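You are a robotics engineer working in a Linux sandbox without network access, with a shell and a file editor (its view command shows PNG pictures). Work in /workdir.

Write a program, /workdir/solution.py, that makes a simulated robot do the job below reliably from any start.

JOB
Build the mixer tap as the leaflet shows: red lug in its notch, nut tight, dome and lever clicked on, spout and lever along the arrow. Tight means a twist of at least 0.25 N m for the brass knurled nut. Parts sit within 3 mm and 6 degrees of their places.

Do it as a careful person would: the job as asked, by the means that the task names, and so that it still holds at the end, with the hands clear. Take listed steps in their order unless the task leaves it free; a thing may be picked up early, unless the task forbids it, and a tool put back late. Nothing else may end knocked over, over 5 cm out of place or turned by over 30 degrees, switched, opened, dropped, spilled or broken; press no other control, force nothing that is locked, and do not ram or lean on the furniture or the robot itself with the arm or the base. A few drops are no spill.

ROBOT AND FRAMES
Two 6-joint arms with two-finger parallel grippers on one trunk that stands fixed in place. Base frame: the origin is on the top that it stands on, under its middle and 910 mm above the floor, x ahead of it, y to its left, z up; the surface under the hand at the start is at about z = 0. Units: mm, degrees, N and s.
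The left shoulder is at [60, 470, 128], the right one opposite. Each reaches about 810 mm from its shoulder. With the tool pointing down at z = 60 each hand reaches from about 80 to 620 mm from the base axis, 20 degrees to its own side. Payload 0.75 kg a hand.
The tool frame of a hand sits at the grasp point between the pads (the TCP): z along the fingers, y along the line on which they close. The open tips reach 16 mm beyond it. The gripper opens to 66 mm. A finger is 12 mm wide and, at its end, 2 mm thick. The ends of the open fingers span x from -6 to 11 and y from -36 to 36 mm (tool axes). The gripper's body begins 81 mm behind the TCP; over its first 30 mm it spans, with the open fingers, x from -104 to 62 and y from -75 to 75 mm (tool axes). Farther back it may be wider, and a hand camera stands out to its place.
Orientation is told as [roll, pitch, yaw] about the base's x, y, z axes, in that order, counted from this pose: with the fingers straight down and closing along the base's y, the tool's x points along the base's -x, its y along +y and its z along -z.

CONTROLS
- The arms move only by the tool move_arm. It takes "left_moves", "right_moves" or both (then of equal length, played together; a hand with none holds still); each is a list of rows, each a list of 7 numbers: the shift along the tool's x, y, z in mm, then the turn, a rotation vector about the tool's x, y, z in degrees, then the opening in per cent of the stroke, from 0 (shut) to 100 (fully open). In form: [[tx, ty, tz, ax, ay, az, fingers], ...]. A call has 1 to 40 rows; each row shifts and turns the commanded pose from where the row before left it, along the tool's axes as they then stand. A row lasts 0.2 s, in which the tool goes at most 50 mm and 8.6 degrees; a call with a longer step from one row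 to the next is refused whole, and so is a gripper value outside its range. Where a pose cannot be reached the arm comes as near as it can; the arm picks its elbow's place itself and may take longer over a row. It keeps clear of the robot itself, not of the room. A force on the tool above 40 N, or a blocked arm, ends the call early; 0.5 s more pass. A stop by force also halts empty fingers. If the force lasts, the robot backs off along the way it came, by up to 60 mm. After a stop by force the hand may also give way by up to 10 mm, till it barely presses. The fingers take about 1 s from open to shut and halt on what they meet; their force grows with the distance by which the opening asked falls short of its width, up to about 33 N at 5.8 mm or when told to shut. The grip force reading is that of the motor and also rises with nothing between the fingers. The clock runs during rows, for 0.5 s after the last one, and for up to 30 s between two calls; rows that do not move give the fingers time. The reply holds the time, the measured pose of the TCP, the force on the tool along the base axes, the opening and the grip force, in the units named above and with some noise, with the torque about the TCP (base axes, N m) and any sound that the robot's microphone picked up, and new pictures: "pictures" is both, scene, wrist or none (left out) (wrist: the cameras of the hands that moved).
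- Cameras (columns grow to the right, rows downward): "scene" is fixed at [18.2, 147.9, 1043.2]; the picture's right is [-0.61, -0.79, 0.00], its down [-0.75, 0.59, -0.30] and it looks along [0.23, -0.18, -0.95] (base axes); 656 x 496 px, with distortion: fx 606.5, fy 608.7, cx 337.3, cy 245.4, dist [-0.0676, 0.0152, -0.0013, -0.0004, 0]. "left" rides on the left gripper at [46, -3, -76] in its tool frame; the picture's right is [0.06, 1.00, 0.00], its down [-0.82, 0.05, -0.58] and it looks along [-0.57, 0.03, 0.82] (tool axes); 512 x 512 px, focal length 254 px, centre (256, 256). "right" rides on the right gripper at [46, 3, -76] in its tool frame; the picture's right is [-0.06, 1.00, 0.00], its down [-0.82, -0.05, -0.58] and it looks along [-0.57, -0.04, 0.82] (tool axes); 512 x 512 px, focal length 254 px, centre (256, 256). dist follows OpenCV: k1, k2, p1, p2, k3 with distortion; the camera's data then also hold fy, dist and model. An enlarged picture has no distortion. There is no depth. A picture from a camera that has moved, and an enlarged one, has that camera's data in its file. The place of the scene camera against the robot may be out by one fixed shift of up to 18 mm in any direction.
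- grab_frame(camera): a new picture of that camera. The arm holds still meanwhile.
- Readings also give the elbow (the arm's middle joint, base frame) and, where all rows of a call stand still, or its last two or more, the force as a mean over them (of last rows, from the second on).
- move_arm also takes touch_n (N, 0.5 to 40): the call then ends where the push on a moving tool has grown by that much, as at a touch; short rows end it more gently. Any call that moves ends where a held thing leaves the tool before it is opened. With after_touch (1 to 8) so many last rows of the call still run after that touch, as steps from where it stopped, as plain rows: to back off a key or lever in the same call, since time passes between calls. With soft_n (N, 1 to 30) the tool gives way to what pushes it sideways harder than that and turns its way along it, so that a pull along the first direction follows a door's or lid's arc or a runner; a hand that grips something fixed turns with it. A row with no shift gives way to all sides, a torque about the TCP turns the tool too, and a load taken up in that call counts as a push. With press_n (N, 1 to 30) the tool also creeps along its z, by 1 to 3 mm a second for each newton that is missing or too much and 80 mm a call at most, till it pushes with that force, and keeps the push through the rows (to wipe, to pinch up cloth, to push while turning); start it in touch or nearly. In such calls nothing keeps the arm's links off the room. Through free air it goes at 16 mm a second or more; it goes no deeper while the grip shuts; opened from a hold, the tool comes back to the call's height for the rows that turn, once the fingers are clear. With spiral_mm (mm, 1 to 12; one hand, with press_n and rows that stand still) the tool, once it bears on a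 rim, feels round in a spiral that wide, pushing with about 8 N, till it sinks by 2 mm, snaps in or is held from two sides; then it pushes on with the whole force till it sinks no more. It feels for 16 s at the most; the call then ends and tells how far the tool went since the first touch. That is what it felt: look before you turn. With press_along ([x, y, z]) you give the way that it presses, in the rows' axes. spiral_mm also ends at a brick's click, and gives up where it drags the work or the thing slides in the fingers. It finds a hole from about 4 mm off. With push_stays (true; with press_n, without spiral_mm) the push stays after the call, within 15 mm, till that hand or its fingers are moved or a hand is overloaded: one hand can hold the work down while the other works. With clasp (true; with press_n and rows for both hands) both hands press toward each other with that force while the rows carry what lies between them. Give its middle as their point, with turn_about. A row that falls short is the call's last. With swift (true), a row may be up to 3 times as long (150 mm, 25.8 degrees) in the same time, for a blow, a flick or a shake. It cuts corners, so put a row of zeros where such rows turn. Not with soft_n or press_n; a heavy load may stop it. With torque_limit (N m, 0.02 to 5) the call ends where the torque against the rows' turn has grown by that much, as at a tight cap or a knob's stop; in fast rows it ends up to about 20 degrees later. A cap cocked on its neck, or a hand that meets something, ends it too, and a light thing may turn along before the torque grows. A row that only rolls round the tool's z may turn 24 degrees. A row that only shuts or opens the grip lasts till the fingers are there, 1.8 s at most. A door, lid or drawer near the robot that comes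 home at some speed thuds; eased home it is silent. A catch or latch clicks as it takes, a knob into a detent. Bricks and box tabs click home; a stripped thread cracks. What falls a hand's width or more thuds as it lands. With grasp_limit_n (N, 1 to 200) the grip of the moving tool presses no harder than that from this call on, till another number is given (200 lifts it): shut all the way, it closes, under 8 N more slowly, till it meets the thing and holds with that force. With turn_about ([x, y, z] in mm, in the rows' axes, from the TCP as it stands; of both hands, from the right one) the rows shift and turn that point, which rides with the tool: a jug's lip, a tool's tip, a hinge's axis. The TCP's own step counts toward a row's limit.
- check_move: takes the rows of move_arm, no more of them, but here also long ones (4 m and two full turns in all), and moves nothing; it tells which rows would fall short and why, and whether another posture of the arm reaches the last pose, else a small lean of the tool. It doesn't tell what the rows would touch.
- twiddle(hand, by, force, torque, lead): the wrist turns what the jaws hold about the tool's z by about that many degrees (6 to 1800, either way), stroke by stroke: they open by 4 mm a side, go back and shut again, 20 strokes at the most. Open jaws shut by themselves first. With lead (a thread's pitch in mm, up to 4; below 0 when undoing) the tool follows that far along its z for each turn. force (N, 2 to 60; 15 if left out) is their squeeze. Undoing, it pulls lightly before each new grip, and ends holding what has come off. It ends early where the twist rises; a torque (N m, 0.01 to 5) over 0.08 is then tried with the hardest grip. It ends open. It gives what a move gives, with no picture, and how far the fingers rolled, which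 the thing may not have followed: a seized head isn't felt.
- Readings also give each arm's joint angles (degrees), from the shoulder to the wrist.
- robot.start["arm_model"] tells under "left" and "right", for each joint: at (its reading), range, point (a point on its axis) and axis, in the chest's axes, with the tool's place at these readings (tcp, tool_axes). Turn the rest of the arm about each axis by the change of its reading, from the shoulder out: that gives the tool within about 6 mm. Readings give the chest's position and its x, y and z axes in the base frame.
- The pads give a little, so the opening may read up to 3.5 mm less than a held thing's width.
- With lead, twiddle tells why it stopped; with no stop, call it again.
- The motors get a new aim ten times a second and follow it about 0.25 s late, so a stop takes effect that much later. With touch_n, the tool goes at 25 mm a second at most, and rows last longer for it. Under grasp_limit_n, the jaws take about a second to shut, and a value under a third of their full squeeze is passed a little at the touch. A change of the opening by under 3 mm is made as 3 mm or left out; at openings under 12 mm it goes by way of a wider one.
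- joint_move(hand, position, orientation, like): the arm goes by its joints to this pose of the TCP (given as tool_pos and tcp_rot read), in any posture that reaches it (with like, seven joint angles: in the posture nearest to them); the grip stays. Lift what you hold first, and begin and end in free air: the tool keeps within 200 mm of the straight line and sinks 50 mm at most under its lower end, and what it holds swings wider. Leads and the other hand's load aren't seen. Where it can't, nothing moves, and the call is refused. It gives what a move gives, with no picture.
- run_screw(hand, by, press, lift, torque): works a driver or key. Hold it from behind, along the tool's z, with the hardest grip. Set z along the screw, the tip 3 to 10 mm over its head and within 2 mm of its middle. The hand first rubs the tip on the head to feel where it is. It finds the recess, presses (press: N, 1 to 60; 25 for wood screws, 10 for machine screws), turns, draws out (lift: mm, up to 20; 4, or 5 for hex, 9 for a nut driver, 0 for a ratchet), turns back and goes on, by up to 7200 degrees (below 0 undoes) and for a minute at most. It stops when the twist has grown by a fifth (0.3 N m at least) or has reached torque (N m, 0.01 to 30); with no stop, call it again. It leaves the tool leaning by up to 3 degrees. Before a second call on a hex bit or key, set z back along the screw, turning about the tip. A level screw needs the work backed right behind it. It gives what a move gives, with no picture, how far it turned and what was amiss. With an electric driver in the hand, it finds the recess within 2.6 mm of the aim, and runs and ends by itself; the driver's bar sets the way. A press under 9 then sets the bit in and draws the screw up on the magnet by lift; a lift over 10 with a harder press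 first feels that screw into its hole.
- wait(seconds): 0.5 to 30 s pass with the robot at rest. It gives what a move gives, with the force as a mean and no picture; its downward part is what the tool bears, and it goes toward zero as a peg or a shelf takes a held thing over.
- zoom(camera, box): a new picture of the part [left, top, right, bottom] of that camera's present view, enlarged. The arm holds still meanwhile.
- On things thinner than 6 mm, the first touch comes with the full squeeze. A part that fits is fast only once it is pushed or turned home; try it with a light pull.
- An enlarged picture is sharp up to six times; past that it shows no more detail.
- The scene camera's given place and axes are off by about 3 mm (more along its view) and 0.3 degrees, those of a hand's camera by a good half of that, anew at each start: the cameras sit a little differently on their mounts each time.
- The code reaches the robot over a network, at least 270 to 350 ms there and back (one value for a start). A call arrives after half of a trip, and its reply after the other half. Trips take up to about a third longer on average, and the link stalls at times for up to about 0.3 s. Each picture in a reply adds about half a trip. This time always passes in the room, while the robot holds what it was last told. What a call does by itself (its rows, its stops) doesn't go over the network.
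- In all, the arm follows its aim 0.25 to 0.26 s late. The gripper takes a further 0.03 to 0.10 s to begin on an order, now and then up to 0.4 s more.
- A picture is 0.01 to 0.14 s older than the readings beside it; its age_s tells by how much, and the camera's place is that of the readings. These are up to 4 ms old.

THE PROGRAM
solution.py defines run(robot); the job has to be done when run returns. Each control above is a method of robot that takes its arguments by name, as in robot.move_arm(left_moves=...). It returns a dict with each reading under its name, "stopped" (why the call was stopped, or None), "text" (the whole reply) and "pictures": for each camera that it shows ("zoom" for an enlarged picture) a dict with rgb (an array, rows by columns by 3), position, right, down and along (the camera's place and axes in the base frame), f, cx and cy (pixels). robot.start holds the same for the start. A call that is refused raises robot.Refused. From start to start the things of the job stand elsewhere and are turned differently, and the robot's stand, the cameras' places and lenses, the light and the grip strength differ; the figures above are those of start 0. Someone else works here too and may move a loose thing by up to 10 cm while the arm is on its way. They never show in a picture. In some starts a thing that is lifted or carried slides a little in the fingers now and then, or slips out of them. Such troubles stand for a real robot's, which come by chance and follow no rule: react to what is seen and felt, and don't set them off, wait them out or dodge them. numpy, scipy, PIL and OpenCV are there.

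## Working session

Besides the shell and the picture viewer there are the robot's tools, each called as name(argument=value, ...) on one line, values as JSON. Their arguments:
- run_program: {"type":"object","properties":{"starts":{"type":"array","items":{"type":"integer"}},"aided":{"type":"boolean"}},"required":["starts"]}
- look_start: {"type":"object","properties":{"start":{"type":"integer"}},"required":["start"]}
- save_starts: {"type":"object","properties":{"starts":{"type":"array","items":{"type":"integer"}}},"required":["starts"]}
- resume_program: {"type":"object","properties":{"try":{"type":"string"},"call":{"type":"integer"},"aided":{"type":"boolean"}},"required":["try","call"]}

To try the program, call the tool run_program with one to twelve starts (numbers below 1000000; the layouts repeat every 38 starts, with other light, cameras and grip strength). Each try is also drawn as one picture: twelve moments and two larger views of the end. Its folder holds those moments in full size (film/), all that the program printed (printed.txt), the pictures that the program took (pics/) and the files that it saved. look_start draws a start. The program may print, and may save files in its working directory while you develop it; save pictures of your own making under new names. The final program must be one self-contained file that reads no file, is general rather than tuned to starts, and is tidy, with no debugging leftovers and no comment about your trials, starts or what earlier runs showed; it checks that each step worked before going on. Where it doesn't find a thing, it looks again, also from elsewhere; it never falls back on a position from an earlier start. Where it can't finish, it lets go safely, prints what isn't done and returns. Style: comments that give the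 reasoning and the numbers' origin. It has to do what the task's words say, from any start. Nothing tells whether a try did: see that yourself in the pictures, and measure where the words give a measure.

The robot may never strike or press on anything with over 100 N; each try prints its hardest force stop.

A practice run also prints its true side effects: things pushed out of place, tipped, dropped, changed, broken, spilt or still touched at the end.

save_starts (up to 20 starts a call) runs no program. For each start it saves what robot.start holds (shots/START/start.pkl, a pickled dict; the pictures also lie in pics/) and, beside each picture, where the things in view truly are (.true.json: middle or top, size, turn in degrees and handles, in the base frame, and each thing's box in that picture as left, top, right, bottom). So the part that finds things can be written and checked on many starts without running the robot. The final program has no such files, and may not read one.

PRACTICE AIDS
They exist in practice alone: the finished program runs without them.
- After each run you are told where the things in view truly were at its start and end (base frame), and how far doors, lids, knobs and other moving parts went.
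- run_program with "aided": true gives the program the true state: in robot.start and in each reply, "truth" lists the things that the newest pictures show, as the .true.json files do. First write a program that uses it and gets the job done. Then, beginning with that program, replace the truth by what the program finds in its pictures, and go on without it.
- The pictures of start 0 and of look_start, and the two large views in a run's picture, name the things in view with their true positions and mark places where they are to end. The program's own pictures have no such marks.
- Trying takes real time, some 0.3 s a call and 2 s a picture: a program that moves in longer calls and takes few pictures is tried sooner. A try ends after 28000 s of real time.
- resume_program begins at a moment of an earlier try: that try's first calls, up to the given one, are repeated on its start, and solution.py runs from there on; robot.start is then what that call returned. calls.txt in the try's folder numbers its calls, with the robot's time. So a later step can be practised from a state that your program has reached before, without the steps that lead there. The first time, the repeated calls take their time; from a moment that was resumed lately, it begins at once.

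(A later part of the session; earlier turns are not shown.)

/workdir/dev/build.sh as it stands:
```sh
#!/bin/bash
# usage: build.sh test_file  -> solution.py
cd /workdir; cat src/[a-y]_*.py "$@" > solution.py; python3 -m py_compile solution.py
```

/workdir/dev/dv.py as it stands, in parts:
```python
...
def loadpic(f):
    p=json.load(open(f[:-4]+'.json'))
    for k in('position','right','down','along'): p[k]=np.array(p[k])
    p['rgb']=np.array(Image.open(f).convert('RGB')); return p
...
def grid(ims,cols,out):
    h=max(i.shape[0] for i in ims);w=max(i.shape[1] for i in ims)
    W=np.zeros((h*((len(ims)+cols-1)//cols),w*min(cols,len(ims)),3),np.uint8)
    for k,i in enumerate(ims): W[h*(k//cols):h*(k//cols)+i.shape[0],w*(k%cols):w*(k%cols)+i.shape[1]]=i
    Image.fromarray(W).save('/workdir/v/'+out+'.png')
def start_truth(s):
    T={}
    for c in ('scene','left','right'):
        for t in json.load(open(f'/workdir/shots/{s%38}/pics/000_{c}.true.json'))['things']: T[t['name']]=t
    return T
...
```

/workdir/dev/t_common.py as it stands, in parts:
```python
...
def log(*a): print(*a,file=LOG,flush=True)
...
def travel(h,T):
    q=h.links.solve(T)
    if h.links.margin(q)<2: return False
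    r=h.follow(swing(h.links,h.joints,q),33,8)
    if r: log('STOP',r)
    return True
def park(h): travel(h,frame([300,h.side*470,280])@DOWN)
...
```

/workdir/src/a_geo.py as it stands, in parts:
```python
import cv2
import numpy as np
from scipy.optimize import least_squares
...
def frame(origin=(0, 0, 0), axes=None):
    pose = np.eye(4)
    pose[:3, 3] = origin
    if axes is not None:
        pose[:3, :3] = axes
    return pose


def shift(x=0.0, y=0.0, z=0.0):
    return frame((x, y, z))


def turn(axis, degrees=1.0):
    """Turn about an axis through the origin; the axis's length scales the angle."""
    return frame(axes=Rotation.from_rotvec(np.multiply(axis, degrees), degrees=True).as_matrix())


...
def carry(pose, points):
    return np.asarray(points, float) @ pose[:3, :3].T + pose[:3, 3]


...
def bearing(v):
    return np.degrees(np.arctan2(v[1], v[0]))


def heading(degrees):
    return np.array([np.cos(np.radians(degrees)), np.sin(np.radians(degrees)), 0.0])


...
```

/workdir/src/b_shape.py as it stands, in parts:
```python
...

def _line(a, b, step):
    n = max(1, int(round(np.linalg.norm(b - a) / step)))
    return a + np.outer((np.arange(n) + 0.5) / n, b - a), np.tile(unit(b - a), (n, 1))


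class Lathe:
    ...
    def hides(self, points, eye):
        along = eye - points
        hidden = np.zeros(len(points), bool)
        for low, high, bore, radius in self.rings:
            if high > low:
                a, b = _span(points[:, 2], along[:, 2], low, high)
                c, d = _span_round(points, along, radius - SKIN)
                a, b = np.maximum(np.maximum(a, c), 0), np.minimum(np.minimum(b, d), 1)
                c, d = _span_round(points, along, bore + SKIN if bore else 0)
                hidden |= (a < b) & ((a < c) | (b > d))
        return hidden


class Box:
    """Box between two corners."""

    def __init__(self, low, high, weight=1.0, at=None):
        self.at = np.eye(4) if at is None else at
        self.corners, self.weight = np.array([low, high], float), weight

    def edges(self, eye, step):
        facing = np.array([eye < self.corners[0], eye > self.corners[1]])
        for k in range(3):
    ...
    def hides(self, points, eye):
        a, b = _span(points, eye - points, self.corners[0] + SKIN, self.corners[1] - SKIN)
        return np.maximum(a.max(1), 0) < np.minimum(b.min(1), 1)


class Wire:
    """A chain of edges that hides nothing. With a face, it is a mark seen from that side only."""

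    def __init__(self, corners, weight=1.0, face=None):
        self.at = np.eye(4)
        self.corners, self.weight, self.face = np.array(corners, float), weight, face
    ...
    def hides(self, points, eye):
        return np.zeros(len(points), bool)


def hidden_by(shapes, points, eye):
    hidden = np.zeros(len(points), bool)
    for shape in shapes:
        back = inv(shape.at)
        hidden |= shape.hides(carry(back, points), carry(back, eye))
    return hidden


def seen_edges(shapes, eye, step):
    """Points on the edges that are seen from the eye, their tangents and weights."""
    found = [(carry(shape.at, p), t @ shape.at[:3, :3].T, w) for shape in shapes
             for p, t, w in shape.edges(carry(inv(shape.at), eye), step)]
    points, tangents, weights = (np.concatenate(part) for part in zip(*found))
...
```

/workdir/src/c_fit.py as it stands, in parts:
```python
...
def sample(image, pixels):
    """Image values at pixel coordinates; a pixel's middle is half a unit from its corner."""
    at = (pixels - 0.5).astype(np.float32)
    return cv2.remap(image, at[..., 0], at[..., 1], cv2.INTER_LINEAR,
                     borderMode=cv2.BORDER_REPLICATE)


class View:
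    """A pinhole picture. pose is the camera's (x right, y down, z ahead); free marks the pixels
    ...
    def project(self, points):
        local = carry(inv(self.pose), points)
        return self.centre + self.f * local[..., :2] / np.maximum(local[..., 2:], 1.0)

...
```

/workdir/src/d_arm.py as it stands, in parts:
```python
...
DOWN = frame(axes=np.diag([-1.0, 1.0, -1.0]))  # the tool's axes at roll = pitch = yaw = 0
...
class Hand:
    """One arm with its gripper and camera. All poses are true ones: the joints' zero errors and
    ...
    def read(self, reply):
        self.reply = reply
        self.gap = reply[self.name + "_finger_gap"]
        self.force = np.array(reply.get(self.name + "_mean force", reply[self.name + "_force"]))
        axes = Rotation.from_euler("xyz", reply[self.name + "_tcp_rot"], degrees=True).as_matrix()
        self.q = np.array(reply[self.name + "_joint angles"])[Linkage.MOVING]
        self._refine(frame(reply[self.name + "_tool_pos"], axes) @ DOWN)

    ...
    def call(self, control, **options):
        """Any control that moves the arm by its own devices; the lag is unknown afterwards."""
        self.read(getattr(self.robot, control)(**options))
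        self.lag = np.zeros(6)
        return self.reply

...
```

```bash
cd /workdir; head -85 $(ls -d runs/*_start13 | tail -1)/log.txt
```

```text
199.72443516004745 305.84823033655107 300.04661304537336 [[-175. -104.    2. -175. -105. -175.]
 [ 175.   70.  178.  175.  126.  175.]]
line [-0.73 -0.39  5.48 -0.06  0.4   0.13]
  uni [ 0.01  0.35 -0.23  0.44  0.38 -0.21] [ 0.39 -1.56  1.76  0.44  0.5   0.13]
  uni [-0.14 -0.06 -0.08  0.1  -0.16  0.01] [-0.94  0.79 -0.89  0.06 -0.3  -0.16]
  uni [ 0.19 -0.11  0.02 -0.29 -0.01  0.01] [ 0.03 -0.55 -0.84 -0.24 -0.1   0.23]
  uni [ 0.07 -0.06  0.12 -0.14 -0.26  0.15] [-0.39 -0.07  0.11 -0.12 -0.2  -0.06]
  down [ 0.35 -0.08 -1.75  0.   -0.1  -0.  ]
  wait [ 0.68  0.08 -1.95  0.   -0.1  -0.  ]
line [-0.32  0.23  2.57  0.01  0.2  -0.35]
  ada 0.5 cmd [ 0.   -0.31  0.   -0.    0.3  -0.31] moved [-0.07 -0.43  0.16  0.25  0.07 -0.6 ] [ 0.53 -0.07 -0.25  0.24  0.    0.13]
  ada 0.5 cmd [ 0.27  0.7  -0.55 -0.42  0.    0.43] moved [ 0.04 -0.04  0.02 -0.32  0.02  0.1 ] [ 0.69  0.68 -0.5  -0.06 -0.    0.13]
  ada 0.5 cmd [ 0.06  0.16 -0.17  0.2   0.    0.19] moved [ 0.02  0.02 -0.09 -0.04  0.07  0.51] [ 0.52  0.64 -0.76 -0.09 -0.   -0.35]
  ada 0.5 cmd [ 0.04  0.14 -0.08  0.08 -0.26 -0.47] moved [ 0.02 -0.06 -0.09  0.12 -0.05 -0.1 ] [-0.05  0.07 -1.75  0.03 -0.2  -0.25]
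  ada 0.5 cmd [ 0.    0.2   0.   -0.   -0.   -0.22] moved [ 0.18  0.04 -0.06 -0.07 -0.18 -0.1 ] [-0.94 -1.19 -1.72  0.01 -0.4   0.04]
  ada 0.5 cmd [-0.33  0.16  0.47  0.    0.37 -0.12] moved [-0.05  0.02  0.15 -0.03  0.33 -0.63] [ 0.88 -0.63 -0.75 -0.04  0.1   0.62]
line [-0.46  2.35 -3.19  0.03 -0.4  -0.25]
  ada 0.8 cmd [ 0.34  0.31  0.11 -0.12 -0.    0.1 ] moved [ 0.32  0.49  0.17 -0.06 -0.16  0.22] [-0.17 -0.06  1.81  0.06  0.1  -0.16]
  ada 0.8 cmd [ 0.   -1.11 -0.7  -0.06  0.46 -0.36] moved [ 0.17 -0.03 -0.01 -0.35  0.24 -0.16] [ 0.62 -0.23  1.49 -0.24  0.3   0.23]
  ada 0.8 cmd [-0.42 -0.15 -0.05  0.52 -0.42  0.  ] moved [-0.08  0.1  -0.26  0.4   0.16 -0.05] [ 0.04 -0.97  1.02  0.14  0.3   0.13]
  ada 0.8 cmd [-0.07 -0.25  0.85 -0.36 -0.26  0.33] moved [-0.19 -0.2   0.24  0.02 -0.75 -0.09] [-1.53  0.48  0.62  0.11 -0.4   0.04]
  ada 0.8 cmd [ 0.39 -0.05 -0.   -0.14  0.81  0.18] moved [ 0.05 -0.08  0.06 -0.3   1.02  0.39] [ 2.29  1.06  0.22 -0.17  0.6  -0.25]
  ada 0.8 cmd [ 0.07  0.   -0.74  0.39 -0.86 -0.45] moved [ 0.03 -0.02 -0.27  0.32 -0.8  -0.13] [-1.73 -0.25 -1.4   0.16 -0.5  -0.15]
line [ 0.75  0.09 -1.03  0.07 -0.4  -0.12]
  uni [-0.26 -0.01  0.13  0.34 -0.12 -0.5 ] [0.38 0.34 0.52 0.22 0.   0.07]
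  uni [ 0.19  0.13 -0.33 -0.19  0.01  0.69] [-1.93 -0.42 -0.83 -0.11 -0.2  -0.41]
  uni [ 0.17  0.02  0.08  0.12 -0.3  -0.07] [-0.53 -1.24  0.45  0.15 -0.2   0.17]
  uni [ 0.25 -0.22  0.05 -0.35  0.17  0.55] [ 0.7  -0.26 -0.91 -0.23  0.   -0.12]
  down [-0.82  1.38 -0.29  0.03  0.2   0.1 ]
  wait [ 0.04  1.49  0.72 -0.    0.3   0.  ]
line [-0.92  0.9   0.77 -0.21  0.2  -0.03]
  ada 0.5 cmd [ 0.04 -0.95  0.25  0.23 -0.08 -0.26] moved [-0.04 -0.07  0.24  0.25 -0.17 -0.56] [-0.1   0.38  1.48 -0.    0.2   0.36]
  ada 0.5 cmd [ 0.08 -0.3   0.   -0.    0.29  0.6 ] moved [ 0.08 -0.09  0.04 -0.09  0.05  0.7 ] [ 0.25  0.22  1.17 -0.06  0.2  -0.22]
  ada 0.5 cmd [ 0.   -0.21 -0.    0.07  0.   -0.4 ] moved [-0.01 -0.47  0.13  0.24 -0.06 -0.53] [ 0.4  -0.45 -0.62  0.15 -0.2   0.17]
  ada 0.5 cmd [ 0.    0.84 -0.56 -0.33  0.1   0.42] moved [ 0.13  0.03  0.02 -0.64  0.06  0.85] [ 0.73  0.74 -0.4  -0.36 -0.1  -0.22]
  ada 0.5 cmd [-0.29  0.23 -0.18  0.61  0.04 -0.73] moved [-0.03  0.31 -0.08  0.72  0.16 -0.8 ] [ 1.12 -1.24  0.84  0.24  0.3   0.17]
  ada 0.5 cmd [-0.09 -0.66 -0.1  -0.41 -0.32  0.37] moved [-0.04  0.   -0.07 -0.29 -0.14  0.31] [ 0.21 -0.22  0.56 -0.01  0.1  -0.03]
line [-1.32 -0.54 -2.65 -0.01 -0.3  -0.03]
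  ada 0.8 cmd [-0.13  1.17  0.32  0.05 -0.26 -0.18] moved [-0.15  0.21  0.28  0.08 -0.29 -0.28] [-0.38  0.01 -0.31  0.02 -0.1   0.07]
  ada 0.8 cmd [ 0.    0.    0.   -0.    0.    0.34] moved [ 0.   -0.    0.08 -0.   -0.08  0.  ] [-0.14  0.01  0.04  0.02 -0.1   0.07]
  ada 0.8 cmd [ 0.    0.   -0.69 -0.    0.43  0.1 ] moved [ 0.05  0.05 -0.02 -0.08  0.36  0.29] [ 1.08 -0.05  0.23 -0.03  0.3  -0.12]
  ada 0.8 cmd [-0.   -0.   -0.    0.05 -0.57 -0.42] moved [-0.07  0.06 -0.04  0.17 -0.42 -0.25] [-0.57 -0.18  0.36  0.09 -0.1  -0.03]
  ada 0.8 cmd [ 0.   -1.01  0.   -0.36  0.49  0.31] moved [-0.22 -0.36 -0.02 -0.14  0.17 -0.23] [-0.42  1.35 -1.54 -0.08 -0.3   0.07]
  ada 0.8 cmd [ 0.52  1.21  0.    0.   -0.    0.3 ] moved [ 0.29  0.45 -0.05 -0.    0.3   0.38] [ 0.72 -0.17  0.53 -0.01  0.4  -0.03]
line [-1.91 -1.1  10.55 -0.01  0.8   0.33]
  uni [ 0.38 -0.11  0.15  0.04 -0.04  0.61] [ 0.44 -3.5  -0.22  0.13 -0.   -0.25]
  uni [-0.06 -0.12 -0.01  0.15  0.13 -0.21] [ 0.35 -0.03 -1.13  0.14  0.    0.14]
  uni [-0.07 -0.14  0.02  0.03 -0.08 -0.12] [-0.26  0.54 -1.17  0.01 -0.2   0.04]
  uni [ 0.1  -0.23  0.16 -0.14 -0.13  0.17] [ 0.1  -0.4  -1.27 -0.11 -0.2  -0.05]
  down [ 0.48  0.39  3.39 -0.    0.3   0.  ]
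  wait [ 1.09  0.71  2.81 -0.    0.2   0.  ]
line [-1.14  1.14  4.24  0.23  0.2  -0.25]
  ada 0.5 cmd [ 0.24 -0.57  0.18 -0.3   0.39  0.  ] moved [ 0.14 -0.42  0.14 -0.06  0.49 -0.14] [0.92 0.07 1.1  0.21 0.4  0.04]
  ada 0.5 cmd [ 0.1  -0.15  0.04 -0.24 -0.5   0.17] moved [ 0.18 -0.02 -0.07 -0.32  0.09  0.11] [ 0.92 -0.41  0.58 -0.06  0.4   0.14]
  ada 0.5 cmd [-0.25 -0.13  0.12  0.23 -0.39  0.06] moved [ 0.03 -0.37  0.11 -0.01 -0.84  0.42] [-1.71 -0.62 -2.23 -0.07 -0.7  -0.25]
  ada 0.5 cmd [-0.11  0.82  0.    0.1   0.65 -0.51] moved [-0.06  0.02  0.25  0.35  0.53 -0.58] [ 1.16 -1.29 -0.72  0.26  0.1   0.24]
  ada 0.5 cmd [-0.05  0.22 -0.64 -0.4  -0.28  0.37] moved [-0.06  0.   -0.05 -0.31 -0.16  0.08] [ 0.42  0.29 -0.94 -0.06 -0.1   0.14]
  ada 0.5 cmd [ 0.    0.21 -0.19  0.21  0.28  0.14] moved [-0.02  0.05 -0.13  0.    0.08  0.37] [ 0.19  0.45 -1.19 -0.07 -0.1  -0.25]
line [-1.27  1.28  1.89 -0.16  0.2   0.14]
  ada 0.8 cmd [ 0.09 -0.54  0.57  0.38 -0.24  0.21] moved [ 0.14 -0.52  0.64  0.14 -0.21  0.22] [ 0.35 -0.45  0.42  0.01  0.1   0.04]
  ada 0.8 cmd [-0.32 -0.   -0.7   0.   -0.   -0.  ] moved [-0.04 -0.19  0.16  0.03 -0.17  0.24] [ 0.35 -0.18 -0.51  0.03 -0.1  -0.25]
  ada 0.8 cmd [-0.    1.11 -0.22 -0.    0.46 -0.49] moved [-0.03  0.02 -0.22  0.34  0.01 -0.55] [-0.52 -1.07 -1.52  0.36 -0.3   0.24]
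  ada 0.8 cmd [ 0.    0.17 -0.   -0.61  0.13  0.54] moved [ 0.01 -0.01  0.   -0.33  0.31  0.15] [ 0.55 -0.04 -1.6   0.04 -0.    0.14]
  ada 0.8 cmd [ 0.    0.18 -0.   -0.04 -0.49  0.16] moved [ 0.01  0.05 -0.08 -0.19 -0.27  0.7 ] [-0.69  0.55 -1.57 -0.14 -0.3  -0.54]
  ada 0.8 cmd [ 0.    0.13  0.72  0.39  0.41 -0.79] moved [-0.03  0.11  0.08 -0.06  0.3  -0.51] [ 0.74  1.04 -0.1  -0.21  0.2  -0.05]
199.72128078900354 305.8847168460693 299.95948059696326 [[-175. -104.    2. -175. -105. -175.]
 [ 175.   70.  178.  175.  126.  175.]]
line [-0.49  1.32  3.96  0.24  0.3  -0.23]
  uni [ 0.14  1.4  -0.25  0.1   0.15 -0.02] [-0.14  1.48 10.49 -0.13  1.3  -0.13]
  uni [-0.01  0.03  0.03 -0.04 -0.16  0.16] [-0.43 -0.2   0.43  0.04 -0.1   0.16]
  uni [ 0.01 -0.28  0.54  0.16 -0.46  0.13] [ 0.73  0.61  0.42 -0.16 -0.2   0.16]
  uni [ 0.06  0.06 -0.33 -0.26  0.57 -0.12] [ 0.54 -0.36 -1.18  0.24  0.3  -0.23]
  down [-0.85 -0.35 -0.5   0.   -0.1   0.  ]
  wait [-0.86 -0.93 -0.8  -0.   -0.2   0.  ]
line [-0.53 -0.86 -8.55 -0.   -1.2   0.35]
  ada 0.5 cmd [ 0.29  1.07 -0.09 -0.    0.22 -0.23] moved [-0.    1.32 -0.44  0.21  0.32 -0.42] [-1.12 -0.14  0.3  -0.21  0.   -0.04]
  ada 0.5 cmd [ 0.12 -0.82  0.74 -0.4  -0.3   0.35] moved [-0.02 -0.01 -0.01 -0.27  0.01 -0.07] [-1.09 -1.26  0.19  0.06 -0.   -0.13]
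  ada 0.5 cmd [ 0.14 -0.23  0.35  0.   -0.11  0.27] moved [ 0.24 -0.06  0.14 -0.14 -0.08  0.17] [-0.78  0.27  0.42  0.14 -0.   -0.23]
  ada 0.5 cmd [-0.27 -0.18  0.21  0.32 -0.    0.1 ] moved [-0.04  0.06  0.25  0.13 -0.01  0.23] [0.33 0.44 2.19 0.02 0.3  0.06]
  ada 0.5 cmd [-0.07 -0.23 -0.44  0.   -0.   -0.28] moved [-0.05 -0.05  0.05  0.22 -0.2  -0.09] [-0.15  0.73  2.01 -0.18  0.1   0.06]
  ada 0.5 cmd [-0.   -0.18 -0.09 -0.33  0.37 -0.  ] moved [ 0.03 -0.24 -0.02 -0.11  0.05  0.05] [-0.1   0.58 -0.08 -0.08 -0.1   0.06]
line [-0.3  -1.74  1.84  0.02  0.3   0.06]
  ada 0.8 cmd [ 0.23 -0.35  0.22 -0.28 -0.17  0.17] moved [ 0.26 -0.34  0.18 -0.25 -0.14  0.2 ] [-0.09 -0.41 -0.08  0.19 -0.   -0.04]
  ada 0.8 cmd [-0.   -0.    0.04  0.44 -0.   -0.  ] moved [ 0.16 -0.05  0.24  0.24 -0.19  0.21] [ 0.3   1.71  0.75 -0.08 -0.    0.06]
  ada 0.8 cmd [-0.47  0.   -0.84 -0.    0.49 -0.48] moved [-0.26 -0.   -0.63  0.1   0.83 -0.37] [ 0.41 -0.13 -2.49 -0.11  0.2  -0.04]
```

```bash
cd /workdir; cat > dev/t_settle.py <<'EOF'
def show(h,tag,goal):
    r=h.reply;log(tag,r['time_s'],np.array(r[h.name+'_tool_pos']),np.array(r[h.name+'_tcp_rot']),np.array(r[h.name+'_joint angles']),np.array(r[h.name+'_force']))
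def run(robot):
    H=[Hand(robot,'left'),Hand(robot,'right')]
    for h in H: park(h)
    h=H[0];p=np.array([250,40,240])
    goal=frame(p)@turn(Z,bearing(p-h.links.shoulder))@turn(Y,-15)@DOWN
    travel(h,goal);show(h,'arr',goal)
    for i in range(8): h.call('wait',seconds=.5);show(h,'wait',goal)
    for i in range(8): h.call('move_arm',left_moves=[[0.]*6+[100]]*2);show(h,'zero',goal)
    log(h.reply['text'])
    for i in range(8): h.call('move_arm',left_moves=[[0,0,.01,0,0,0,100]]*2);show(h,'tiny',goal)
    for i in range(16): h.call('move_arm',left_moves=[[.5,0,0,0,0,0,100]]+[[0.]*6+[100]]);show(h,'x',goal)
    for i in range(16): h.call('move_arm',left_moves=[[0,.5,0,0,0,0,100]]+[[0.]*6+[100]]);show(h,'y',goal)
    for i in range(6): h.call('wait',seconds=3);show(h,'wait',goal)
EOF
dev/build.sh dev/t_common.py dev/t_settle.py
```

```text
(no output)
```

run_program(starts=[13])

```text
start 13: the program ran to its end; ended at 107 s after 65 calls; force stops 0; side effects: none; picture: runs/012_start13/film.png
truly, at the start (base frame, mm): tap body block middle [297.0, 7.0, 84.0], turned -18.0 degrees; tap cartridge middle [281.0, 172.0, 42.0], turned 44.0 degrees; swivel spout middle [289.0, -200.0, 67.0], turned -2.0 degrees; brass knurled nut middle [297.0, 290.0, 23.0], turned -3.0 degrees; chrome dome cover middle [163.0, 291.0, 36.0], turned 82.0 degrees; tap lever middle [437.0, 307.0, 28.0], turned -64.0 degrees; tap parts board middle [291.0, 0.0, 40.0], turned -92.0 degrees; tap leaflet middle [589.0, -48.0, 133.0], turned -93.0 degrees
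truly, at the end (base frame, mm): tap body block middle [297.0, 7.0, 84.0], turned -18.0 degrees; tap cartridge middle [281.0, 172.0, 42.0], turned 44.0 degrees; swivel spout middle [289.0, -200.0, 67.0], turned -2.0 degrees; brass knurled nut middle [297.0, 290.0, 23.0], turned -3.0 degrees; chrome dome cover middle [163.0, 291.0, 36.0], turned 82.0 degrees; tap lever middle [437.0, 307.0, 28.0], turned -64.0 degrees; tap parts board middle [291.0, 0.0, 40.0], turned -92.0 degrees; tap leaflet middle [589.0, -48.0, 133.0], turned -93.0 degrees
```

```bash
cd /workdir; cat $(ls -d runs/*_start13 | tail -1)/log.txt
```

```text
arr 13.3 [250.   41.  231.4] [  0.8 -14.  -66.5] [66.4 12.2  0.  74.7 -0.8 79.1  0. ] [-2.3  4.2 -2.5]
wait 14.7 [250.1  40.8 231.6] [  0.8 -14.1 -66.5] [66.4 12.2  0.  74.7 -0.8 79.1  0. ] [-0.9  3.2 -1.1]
wait 16.0 [250.2  40.6 231.8] [  0.8 -14.1 -66.5] [66.4 12.2  0.  74.6 -0.8 79.1  0. ] [-2.1  3.2 -1.4]
wait 17.4 [250.4  40.3 231.9] [  0.8 -14.1 -66.5] [66.4 12.2  0.  74.6 -0.8 79.1  0. ] [-1.5  3.3 -0.9]
wait 18.7 [250.5  40.1 232. ] [  0.8 -14.2 -66.5] [66.4 12.2  0.  74.5 -0.8 79.1  0. ] [-0.5  3.2 -1.9]
wait 20.1 [250.6  40.  232.1] [  0.8 -14.2 -66.5] [66.4 12.2  0.  74.5 -0.8 79.1  0. ] [-1.2  2.7 -0.7]
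wait 21.4 [250.7  39.8 232.2] [  0.8 -14.2 -66.5] [66.4 12.3  0.  74.5 -0.8 79.1  0. ] [-0.3  2.4 -0.3]
wait 22.7 [250.8  39.9 232.1] [  0.8 -14.3 -66.5] [66.4 12.3  0.  74.4 -0.8 79.1  0. ] [-1.3  2.9 -0.8]
wait 24.1 [250.8  39.8 232.1] [  0.8 -14.3 -66.5] [66.4 12.3  0.  74.4 -0.8 79.1  0. ] [-0.8  2.2 -0.6]
zero 25.3 [250.9  39.7 232.1] [  0.8 -14.3 -66.5] [66.4 12.3  0.  74.4 -0.8 79.1  0. ] [-0.8  2.3 -0.6]
zero 26.6 [251.   39.6 232.2] [  0.8 -14.3 -66.5] [66.4 12.3  0.  74.4 -0.8 79.1  0. ] [-0.4  1.5 -0.4]
zero 27.8 [251.   39.5 232.2] [  0.8 -14.3 -66.5] [66.4 12.3  0.  74.3 -0.8 79.1  0. ] [-0.8  2.3 -1.9]
zero 29.1 [251.1  39.4 232.2] [  0.8 -14.3 -66.5] [66.4 12.3  0.  74.3 -0.8 79.   0. ] [-0.9  1.1 -0.3]
zero 30.4 [251.   39.2 232.3] [  0.8 -14.3 -66.5] [66.4 12.4  0.  74.3 -0.8 79.   0. ] [-1.5  1.8  0.3]
zero 31.6 [251.   39.2 232.3] [  0.8 -14.3 -66.5] [66.4 12.4  0.  74.3 -0.8 79.   0. ] [-1.2  0.7  0.3]
zero 32.9 [251.1  39.1 232.3] [  0.8 -14.3 -66.5] [66.4 12.4  0.  74.3 -0.8 79.   0. ] [-1.3  1.5 -1. ]
zero 34.1 [251.1  39.  232.2] [  0.8 -14.4 -66.5] [66.4 12.4  0.  74.3 -0.8 79.   0. ] [-1.4  0.4  0.2]
time_s: 34.1
left_tool_pos: [251.1, 39.0, 232.2]
left_tcp_rot: [0.8, -14.4, -66.5]
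left_force: [-1.4, 0.4, 0.2]
left_mean force: [-0.6, 1.33, -0.23]
left_wrist_torque: [0.0, 0.0, -0.01]
left_finger_gap: 65.9
left_grip_force: 0.1
left_joint angles: [66.4, 12.4, 0.0, 74.3, -0.8, 79.0, 0.0]
left_elbow: [108.9, 358.0, 408.1]
right_tool_pos: [299.9, -471.5, 278.5]
right_tcp_rot: [1.0, 0.3, 0.0]
right_force: [2.3, -0.2, 0.8]
right_mean force: [1.13, 0.17, 0.43]
right_wrist_torque: [-0.03, 0.02, 0.0]
right_finger_gap: 65.9
right_grip_force: 0.0
right_joint angles: [-1.2, -21.6, 0.0, 102.1, 1.0, 99.8, -1.1]
right_elbow: [5.0, -468.8, 429.1]
left joints allow a turn about the tool's z of: [170.0, -170.0]
chest position: [-0.1, -0.0, 128.0]
chest axes: [[1.0, 0.0, 0.0], [0.0, 1.0, 0.0], [0.0, 0.0, 1.0]]
tiny 35.4 [251.1  39.  232.2] [  0.8 -14.4 -66.5] [66.4 12.4  0.  74.3 -0.8 79.   0. ] [-0.8  1.1  0.1]
tiny 36.6 [251.2  38.9 232.2] [  0.8 -14.4 -66.5] [66.4 12.4  0.  74.2 -0.8 79.   0. ] [-0.8  1.1 -0.4]
tiny 37.9 [251.2  38.9 232.2] [  0.8 -14.4 -66.5] [66.4 12.4  0.  74.2 -0.8 79.   0. ] [-0.2  1.4 -0.4]
tiny 39.1 [251.2  38.9 232.1] [  0.8 -14.4 -66.5] [66.4 12.4  0.  74.2 -0.8 79.   0. ] [-0.6  0.5 -0.2]
tiny 40.4 [251.2  38.8 232.1] [  0.8 -14.4 -66.5] [66.4 12.4  0.  74.2 -0.8 79.   0. ] [-0.6  1.3  0.2]
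tiny 41.6 [251.3  38.8 232.1] [  0.8 -14.4 -66.5] [66.4 12.4  0.  74.2 -0.8 79.   0. ] [-0.9  1.8  0.6]
tiny 42.9 [251.3  38.8 232. ] [  0.8 -14.4 -66.5] [66.4 12.5  0.  74.2 -0.8 79.   0. ] [0.  1.  0.2]
tiny 44.1 [251.3  38.7 232. ] [  0.8 -14.4 -66.5] [66.4 12.5  0.  74.2 -0.8 79.   0. ] [-0.4  1.5 -0.2]
x 45.4 [251.3  38.7 232. ] [  0.8 -14.4 -66.5] [66.4 12.5  0.  74.2 -0.8 79.   0.1] [0.4 0.8 0.8]
x 46.6 [251.3  38.6 231.7] [  0.8 -14.4 -66.4] [66.4 12.5  0.  74.2 -0.8 79.   0.1] [ 0.3 -0.7  1.3]
x 47.9 [251.4  38.6 231.3] [  0.8 -14.3 -66.4] [66.4 12.5  0.  74.4 -0.8 78.9  0.1] [ 1.2 -2.1  1.4]
x 49.1 [251.4  38.7 231.1] [  0.8 -14.3 -66.4] [66.4 12.5  0.  74.4 -0.8 78.9  0.1] [ 0.5 -2.9  1.6]
x 50.4 [251.3  38.8 230.9] [  0.8 -14.3 -66.4] [66.4 12.5  0.  74.4 -0.9 78.9  0.1] [ 1.6 -2.4  1.2]
x 51.6 [251.2  39.4 230. ] [  0.8 -14.2 -66.4] [66.4 12.5  0.  74.6 -0.9 78.9  0.2] [ 1.8 -4.   1.2]
x 52.9 [250.7  39.7 228.3] [  0.8 -14.  -66.4] [66.5 12.4  0.  74.9 -0.9 78.8  0.2] [ 2.6 -4.1  1.3]
x 54.1 [250.6  39.8 228.2] [  0.8 -13.9 -66.4] [66.5 12.4  0.  74.9 -0.9 78.8  0.2] [ 2.4 -2.8  1.5]
x 55.4 [250.   40.4 225.4] [  0.7 -13.7 -66.4] [66.5 12.4  0.  75.5 -0.8 78.5  0.2] [ 2.1 -4.5  1.2]
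x 56.6 [249.9  40.7 225.1] [  0.7 -13.6 -66.4] [66.5 12.4  0.  75.5 -0.8 78.5  0.2] [ 2.8 -5.2  1. ]
x 57.9 [249.6  41.2 224.8] [  0.7 -13.6 -66.4] [66.5 12.3  0.  75.6 -0.7 78.5  0.2] [ 2.6 -4.2  1.7]
x 59.1 [249.1  42.1 223.4] [  0.7 -13.4 -66.4] [66.5 12.2  0.  76.1 -0.7 78.3  0.2] [ 1.3 -2.5 -0.1]
x 60.4 [249.   42.3 223.5] [  0.7 -13.4 -66.4] [66.5 12.2  0.  76.1 -0.7 78.3  0.2] [ 2.2 -4.7  1.4]
x 61.7 [248.9  42.4 223.6] [  0.7 -13.4 -66.4] [66.5 12.1  0.  76.2 -0.7 78.3  0.2] [ 2.1 -4.2  0.4]
x 62.9 [248.8  42.6 223.2] [  0.7 -13.4 -66.4] [66.5 12.1  0.  76.3 -0.7 78.2  0.2] [ 2.2 -5.   2.5]
x 64.2 [248.7  42.8 223.3] [  0.7 -13.4 -66.4] [66.5 12.   0.  76.3 -0.7 78.2  0.2] [ 2.5 -4.6  1.4]
y 65.4 [248.6  43.  223.4] [  0.7 -13.4 -66.4] [66.5 12.   0.  76.4 -0.7 78.2  0.2] [ 1.8 -4.7  1.3]
y 66.7 [248.5  43.4 223. ] [  0.7 -13.4 -66.4] [66.5 11.9  0.  76.6 -0.7 78.2  0.2] [ 0.9 -3.4  0.5]
y 67.9 [248.5  43.5 223.7] [  0.7 -13.5 -66.4] [66.5 11.8  0.  76.6 -0.7 78.2  0.2] [ 1.2 -5.3  1.7]
y 69.2 [248.9  43.9 223.7] [  0.7 -13.5 -66.4] [66.4 11.8  0.  76.6 -0.7 78.1  0.1] [ 1.7 -4.4  0.6]
y 70.4 [248.9  44.  223.8] [  0.7 -13.5 -66.4] [66.4 11.7  0.  76.7 -0.7 78.1  0.1] [ 1.5 -2.8 -0.2]
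y 71.7 [248.8  44.3 223.9] [  0.7 -13.5 -66.4] [66.4 11.7  0.  76.7 -0.7 78.1  0.1] [ 0.9 -3.2  0.9]
y 72.9 [249.5  44.5 223.7] [  0.7 -13.6 -66.4] [66.3 11.7  0.  76.7 -0.7 78.   0. ] [ 0.8 -3.   0.4]
y 74.2 [250.3  44.9 223.8] [  0.7 -13.6 -66.4] [66.2 11.7  0.  76.8 -0.6 78.  -0.1] [ 0.6 -3.3  1.7]
y 75.4 [251.   45.2 223.9] [  0.7 -13.6 -66.4] [66.  11.6  0.  76.8 -0.6 78.  -0.2] [ 0.9 -3.  -0.2]
y 76.7 [251.   45.3 224. ] [  0.7 -13.6 -66.4] [66.  11.6  0.  76.8 -0.6 78.  -0.2] [ 0.3 -2.7  1.1]
y 77.9 [251.7  45.8 224.1] [  0.7 -13.6 -66.4] [65.9 11.6  0.  76.8 -0.6 78.  -0.4] [ 1.1 -2.4 -0.2]
y 79.2 [251.7  45.9 224.2] [  0.7 -13.6 -66.4] [65.9 11.6  0.  76.8 -0.6 78.  -0.4] [ 1.4 -2.6  0.3]
y 80.4 [252.5  46.1 224.4] [  0.7 -13.6 -66.4] [65.8 11.6  0.  76.8 -0.5 78.  -0.5] [ 1.1 -2.   0.2]
y 81.7 [252.5  46.2 224.5] [  0.7 -13.7 -66.4] [65.8 11.5  0.  76.8 -0.5 78.  -0.5] [ 1.4 -2.5 -0.1]
y 82.9 [253.1  46.8 224.8] [  0.7 -13.7 -66.4] [65.7 11.5  0.  76.8 -0.5 78.  -0.6] [ 0.5 -1.6 -1.5]
y 84.2 [253.5  47.  224.7] [  0.7 -13.7 -66.4] [65.6 11.5  0.  76.8 -0.5 78.  -0.7] [ 0.9 -1.8 -0.1]
wait 88.0 [253.5  47.1 225.2] [  0.6 -13.7 -66.3] [65.6 11.4  0.  76.8 -0.5 78.  -0.7] [-0.6 -1.7 -1.8]
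wait 91.9 [253.7  47.2 225.7] [  0.6 -13.8 -66.3] [65.6 11.4  0.  76.8 -0.5 78.  -0.7] [-0.1 -1.2  0.2]
wait 95.7 [253.8  47.4 226.1] [  0.6 -13.8 -66.3] [65.6 11.3  0.  76.8 -0.5 78.1 -0.7] [ 0.1  0.2 -0.7]
wait 99.5 [253.8  47.3 226.3] [  0.6 -13.9 -66.3] [65.6 11.3  0.  76.8 -0.5 78.1 -0.7] [ 0.8 -0.7  0.3]
wait 103.4 [253.8  47.4 226.6] [  0.6 -13.9 -66.3] [65.6 11.3  0.  76.8 -0.4 78.1 -0.7] [ 0.4 -0.6 -0.6]
wait 107.2 [253.7  47.6 226.8] [  0.6 -13.9 -66.3] [65.5 11.2  0.  76.8 -0.4 78.1 -0.7] [ 0.1 -0.7  0.2]
```

```bash
cd /workdir; python3 - <<'EOF'
s=open('src/b_shape.py').read()
s=s.replace('''def _line(a, b, step):''','''def _outside(excess):
    """Signed distance to a solid, from how far a point lies beyond each pair of its faces."""
    return np.linalg.norm(np.maximum(excess, 0), axis=-1) + np.minimum(excess.max(-1), 0)


def _line(a, b, step):''')
s=s.replace('''                hidden |= (a < b) & ((a < c) | (b > d))
        return hidden
''','''                hidden |= (a < b) & ((a < c) | (b > d))
        return hidden

    def distance(self, points):
        low, high = self.loop[:, 1].min(), self.loop[:, 1].max()
        return _outside(np.stack([np.hypot(points[..., 0], points[..., 1]) - self.loop[:, 0].max(),
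                                  np.abs(points[..., 2] - (low + high) / 2) - (high - low) / 2], -1))

    def skin(self):
        radii, levels = self.loop[:self.walls + 1, :2].T
        return [np.interp(z, levels, radii) * heading(a) + z * Z for a in range(0, 360, 45)
                for z in np.linspace(levels[0], levels[-1], 2 + int(np.ptp(levels) / 35))]
''')
s=s.replace('''        return np.maximum(a.max(1), 0) < np.minimum(b.min(1), 1)
''','''        return np.maximum(a.max(1), 0) < np.minimum(b.min(1), 1)

    def distance(self, points):
        return _outside(np.abs(points - self.corners.mean(0)) - np.ptp(self.corners, axis=0) / 2)

    def skin(self):
        return list(itertools.product(*self.corners.T))
''')
s=s.replace('''        return np.zeros(len(points), bool)


def hidden_by''','''        return np.zeros(len(points), bool)

    def distance(self, points):
        return np.full(points.shape[:-1], np.inf)

    def skin(self):
        return list(self.corners[:1])


def skin_of(shapes):
    """Some points all over the surface."""
    return np.vstack([carry(shape.at, shape.skin()) for shape in shapes])


def hidden_by''')
open('src/b_shape.py','w').write(s)
s=open('src/a_geo.py').read()
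s=s.replace("import cv2\n","import itertools\n\nimport cv2\n",1)
open('src/a_geo.py','w').write(s)
EOF
python3 - <<'EOF'
exec(open('/workdir/dev/dv.py').read())
import glob
r='/workdir/runs/007_start0'
print(open(r+'/calls.txt').read()[:600])
ims=[]
for s in (0,12,13,5):
    for c in('left','right'):
        ims.append(loadpic(f'/workdir/shots/{s}/pics/000_{c}.png')['rgb'])
grid(ims,4,'starts')
EOF
```

```text
1 3.7 s move_arm
2 6.8 s move_arm
3 9.6 s move_arm
4 10.0 s check_move
5 10.3 s check_move
6 10.7 s check_move
7 13.2 s move_arm
8 13.7 s check_move
9 14.1 s check_move
10 16.9 s move_arm
11 17.5 s check_move
12 19.7 s move_arm
13 20.3 s check_move
14 20.6 s check_move
15 22.8 s move_arm
16 23.3 s check_move
17 25.4 s move_arm
18 25.9 s check_move
19 28.4 s move_arm
20 28.9 s check_move
21 29.3 s check_move
22 29.6 s check_move
23 31.9 s move_arm
24 32.5 s check_move
25 32.8 s check_move
26 33.2 s check_move
27 35.2 s move_arm
28 35.7 s check_move
29 36.2 s check_move
30 36.6 s check_move
31 3
```

View /workdir/v/starts.png

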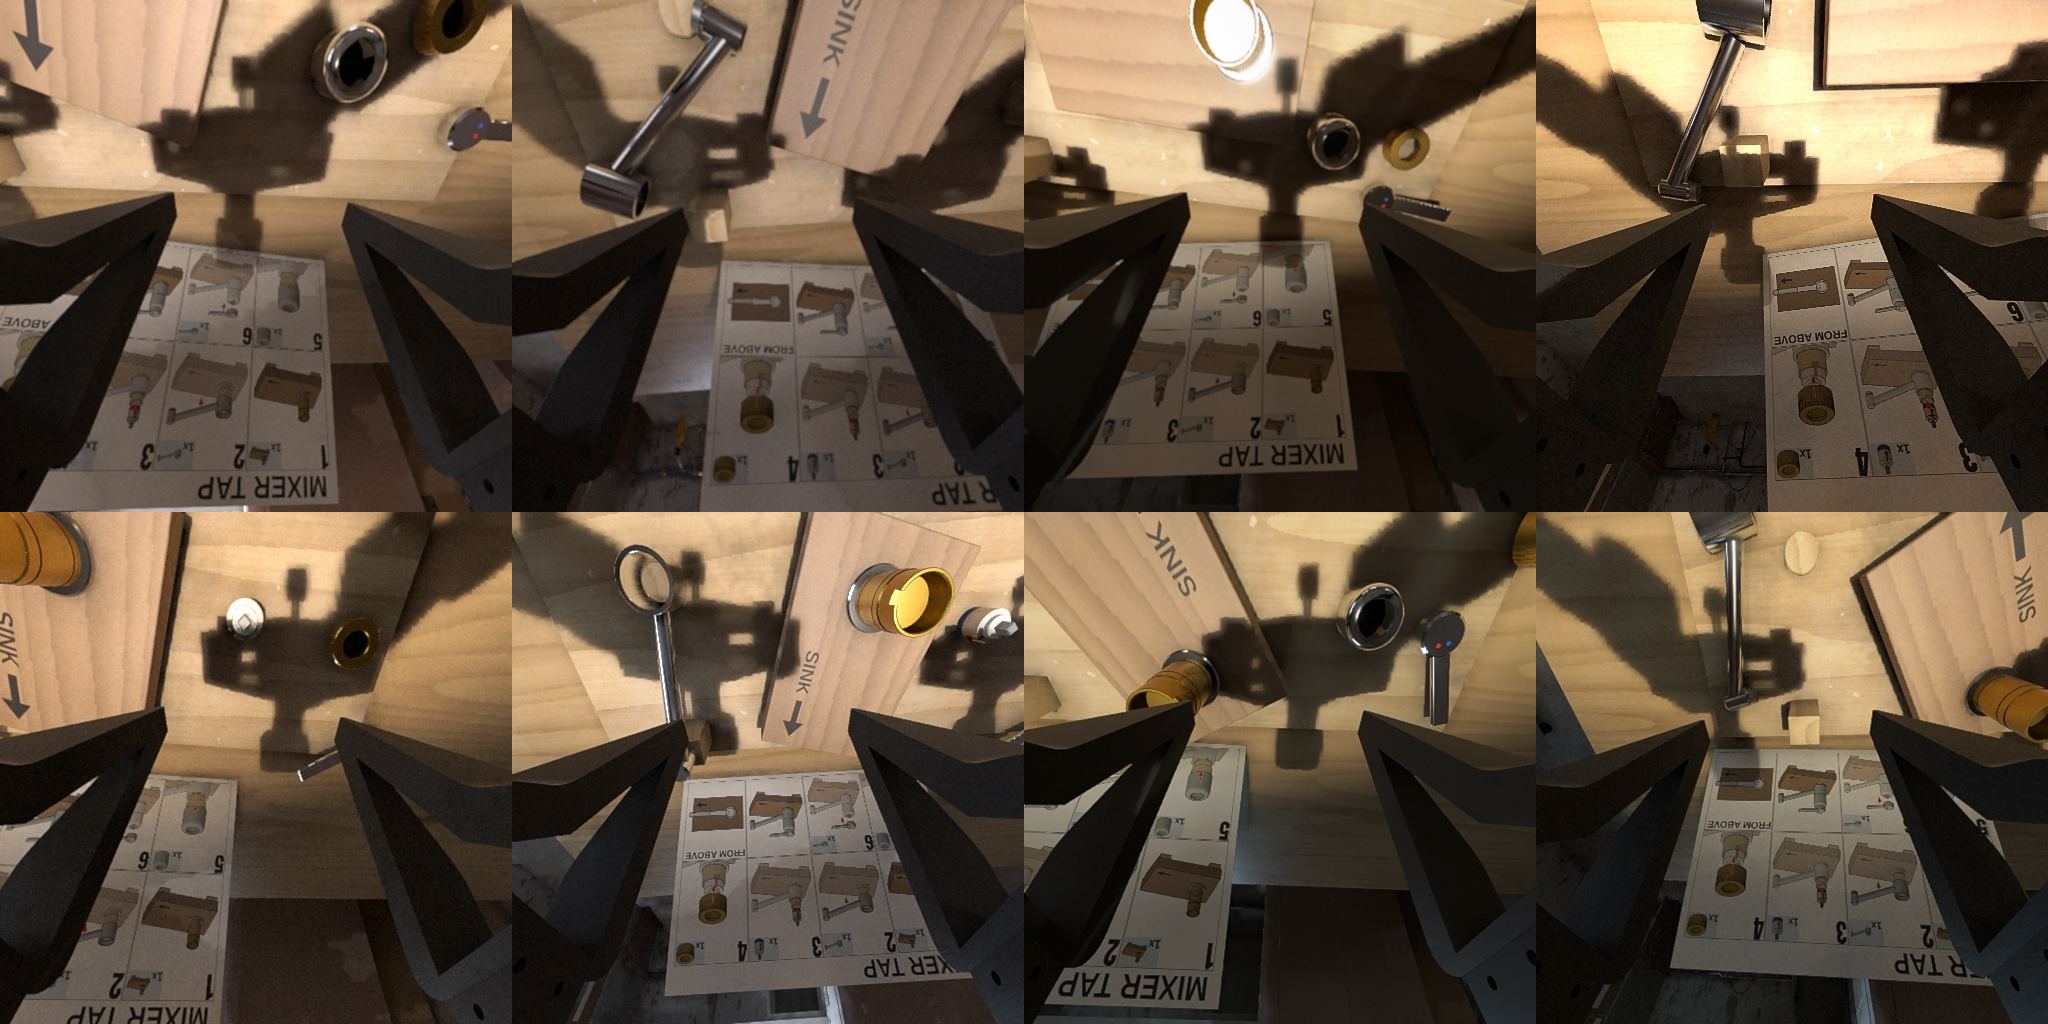

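View /workdir/runs/012_start13/film.png

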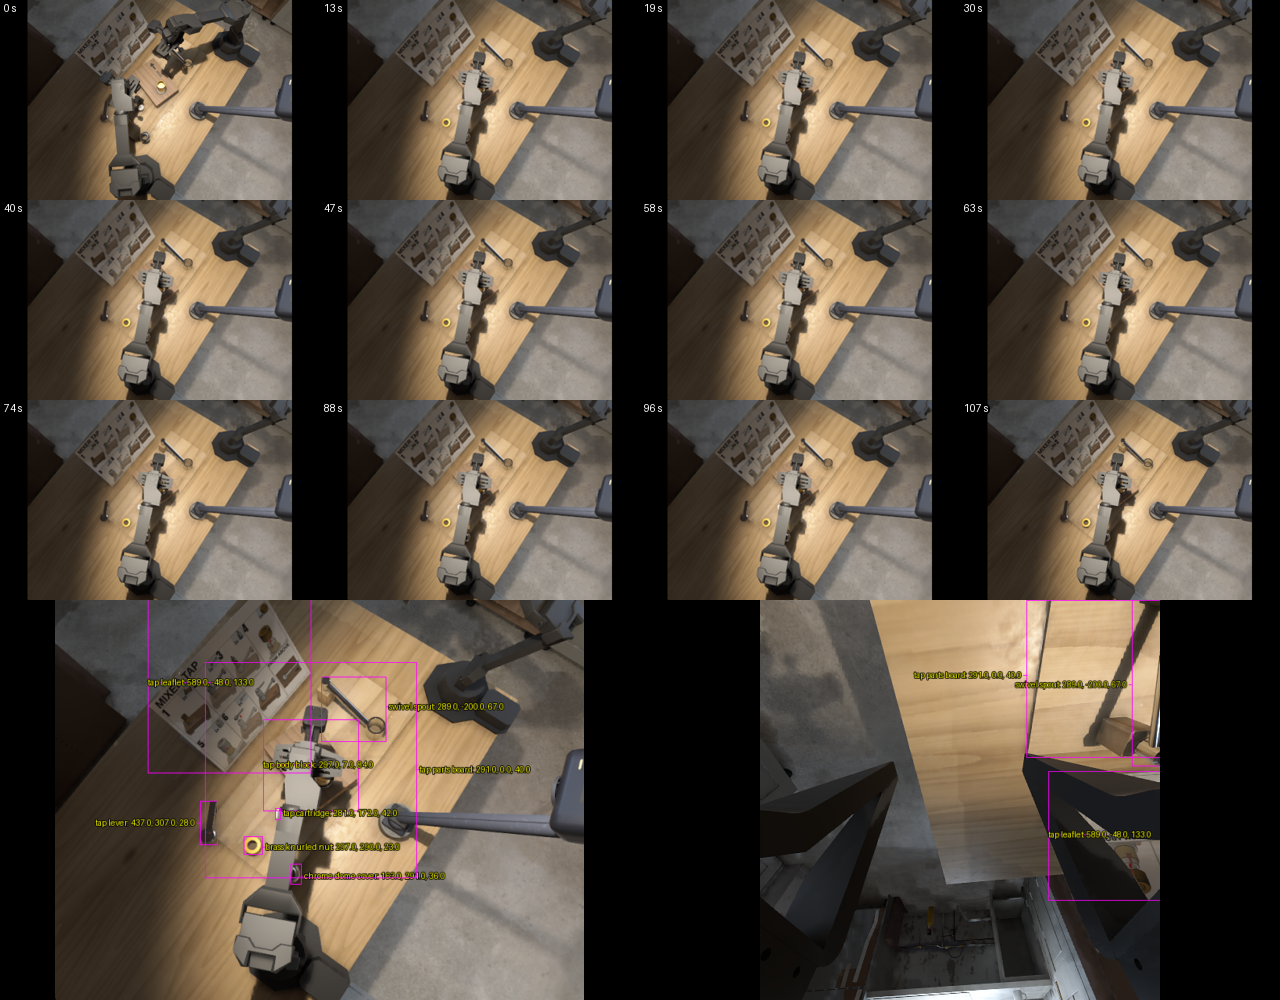

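```bash
cd /workdir; cat > dev/leaf.py <<'EOF'
exec(open('/workdir/dev/geom.py').read())
ims=[]
for s in (0,13,3,7):
    t=start_truth(s)['tap leaflet'];p=loadpic(f'/workdir/shots/{s}/pics/000_scene.png')
    print(s,t['centre'],t['yaw'],{k:p[k] for k in p if k not in('rgb',)})
    K=np.array([[p['f'],0,p['cx']],[0,p.get('fy',p['f']),p['cy']],[0,0,1]])
    if 'dist' in p: p['rgb']=cv2.undistort(p['rgb'],K,np.array(p['dist']),None,np.array([[p['f'],0,p['cx']],[0,p['f'],p['cy']],[0,0,1]]))
    v=View(p)
    for lean in (27,):
        P=frame((*t['centre'][:2],0))@turn(Z,t['yaw']+90)@shift(-96.5)@turn(Y,lean)
        a,b=np.meshgrid(np.arange(240,-240,-1.),np.arange(330,-30,-1.))
        ims.append(sample(v.rgb,v.project(carry(P,np.stack([0*a,a,b],-1)))))
grid(ims,2,'leaf')
EOF
python3 dev/leaf.py | cut -c1-400
```

```text
0 [612.0, -30.0, 133.0] -98.0 {'position': array([  18.2,  147.9, 1043.2]), 'right': array([-0.61, -0.79,  0.  ]), 'down': array([-0.75,  0.59, -0.3 ]), 'along': array([ 0.23, -0.18, -0.95]), 'f': 606.5, 'cx': 337.3, 'cy': 245.4, 'fy': 608.7, 'dist': [-0.0676, 0.0152, -0.0013, -0.0004, 0], 'model': 'radial', 'age_s': 0.101}
13 [589.0, -48.0, 133.0] -93.0 {'position': array([  78.7,  236. , 1034.4]), 'right': array([-0.82, -0.57,  0.  ]), 'down': array([-0.56,  0.8 , -0.21]), 'along': array([ 0.12, -0.18, -0.98]), 'f': 447.3, 'cx': 337.3, 'cy': 245.4, 'fy': 448.9, 'dist': [-0.0676, 0.0152, -0.0013, -0.0004, 0], 'model': 'radial', 'age_s': 0.068}
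3 [598.0, -81.0, 133.0] -89.0 {'position': array([ -15.8,  100.3, 1081.1]), 'right': array([-0.06, -1.  ,  0.  ]), 'down': array([-0.97,  0.05, -0.22]), 'along': array([ 0.22, -0.01, -0.98]), 'f': 541.9, 'cx': 337.3, 'cy': 245.4, 'fy': 543.9, 'dist': [-0.0676, 0.0152, -0.0013, -0.0004, 0], 'model': 'radial', 'age_s': 0.117}
7 [611.0, -32.0, 133.0] -82.0 {'position': array([  37.3, -263.3, 1005.9]), 'right': array([ 0.7 , -0.71,  0.  ]), 'down': array([-0.69, -0.67, -0.27]), 'along': array([ 0.2 ,  0.19, -0.96]), 'f': 506.0, 'cx': 337.3, 'cy': 245.4, 'fy': 507.9, 'dist': [-0.0676, 0.0152, -0.0013, -0.0004, 0], 'model': 'radial', 'age_s': 0.026}
```

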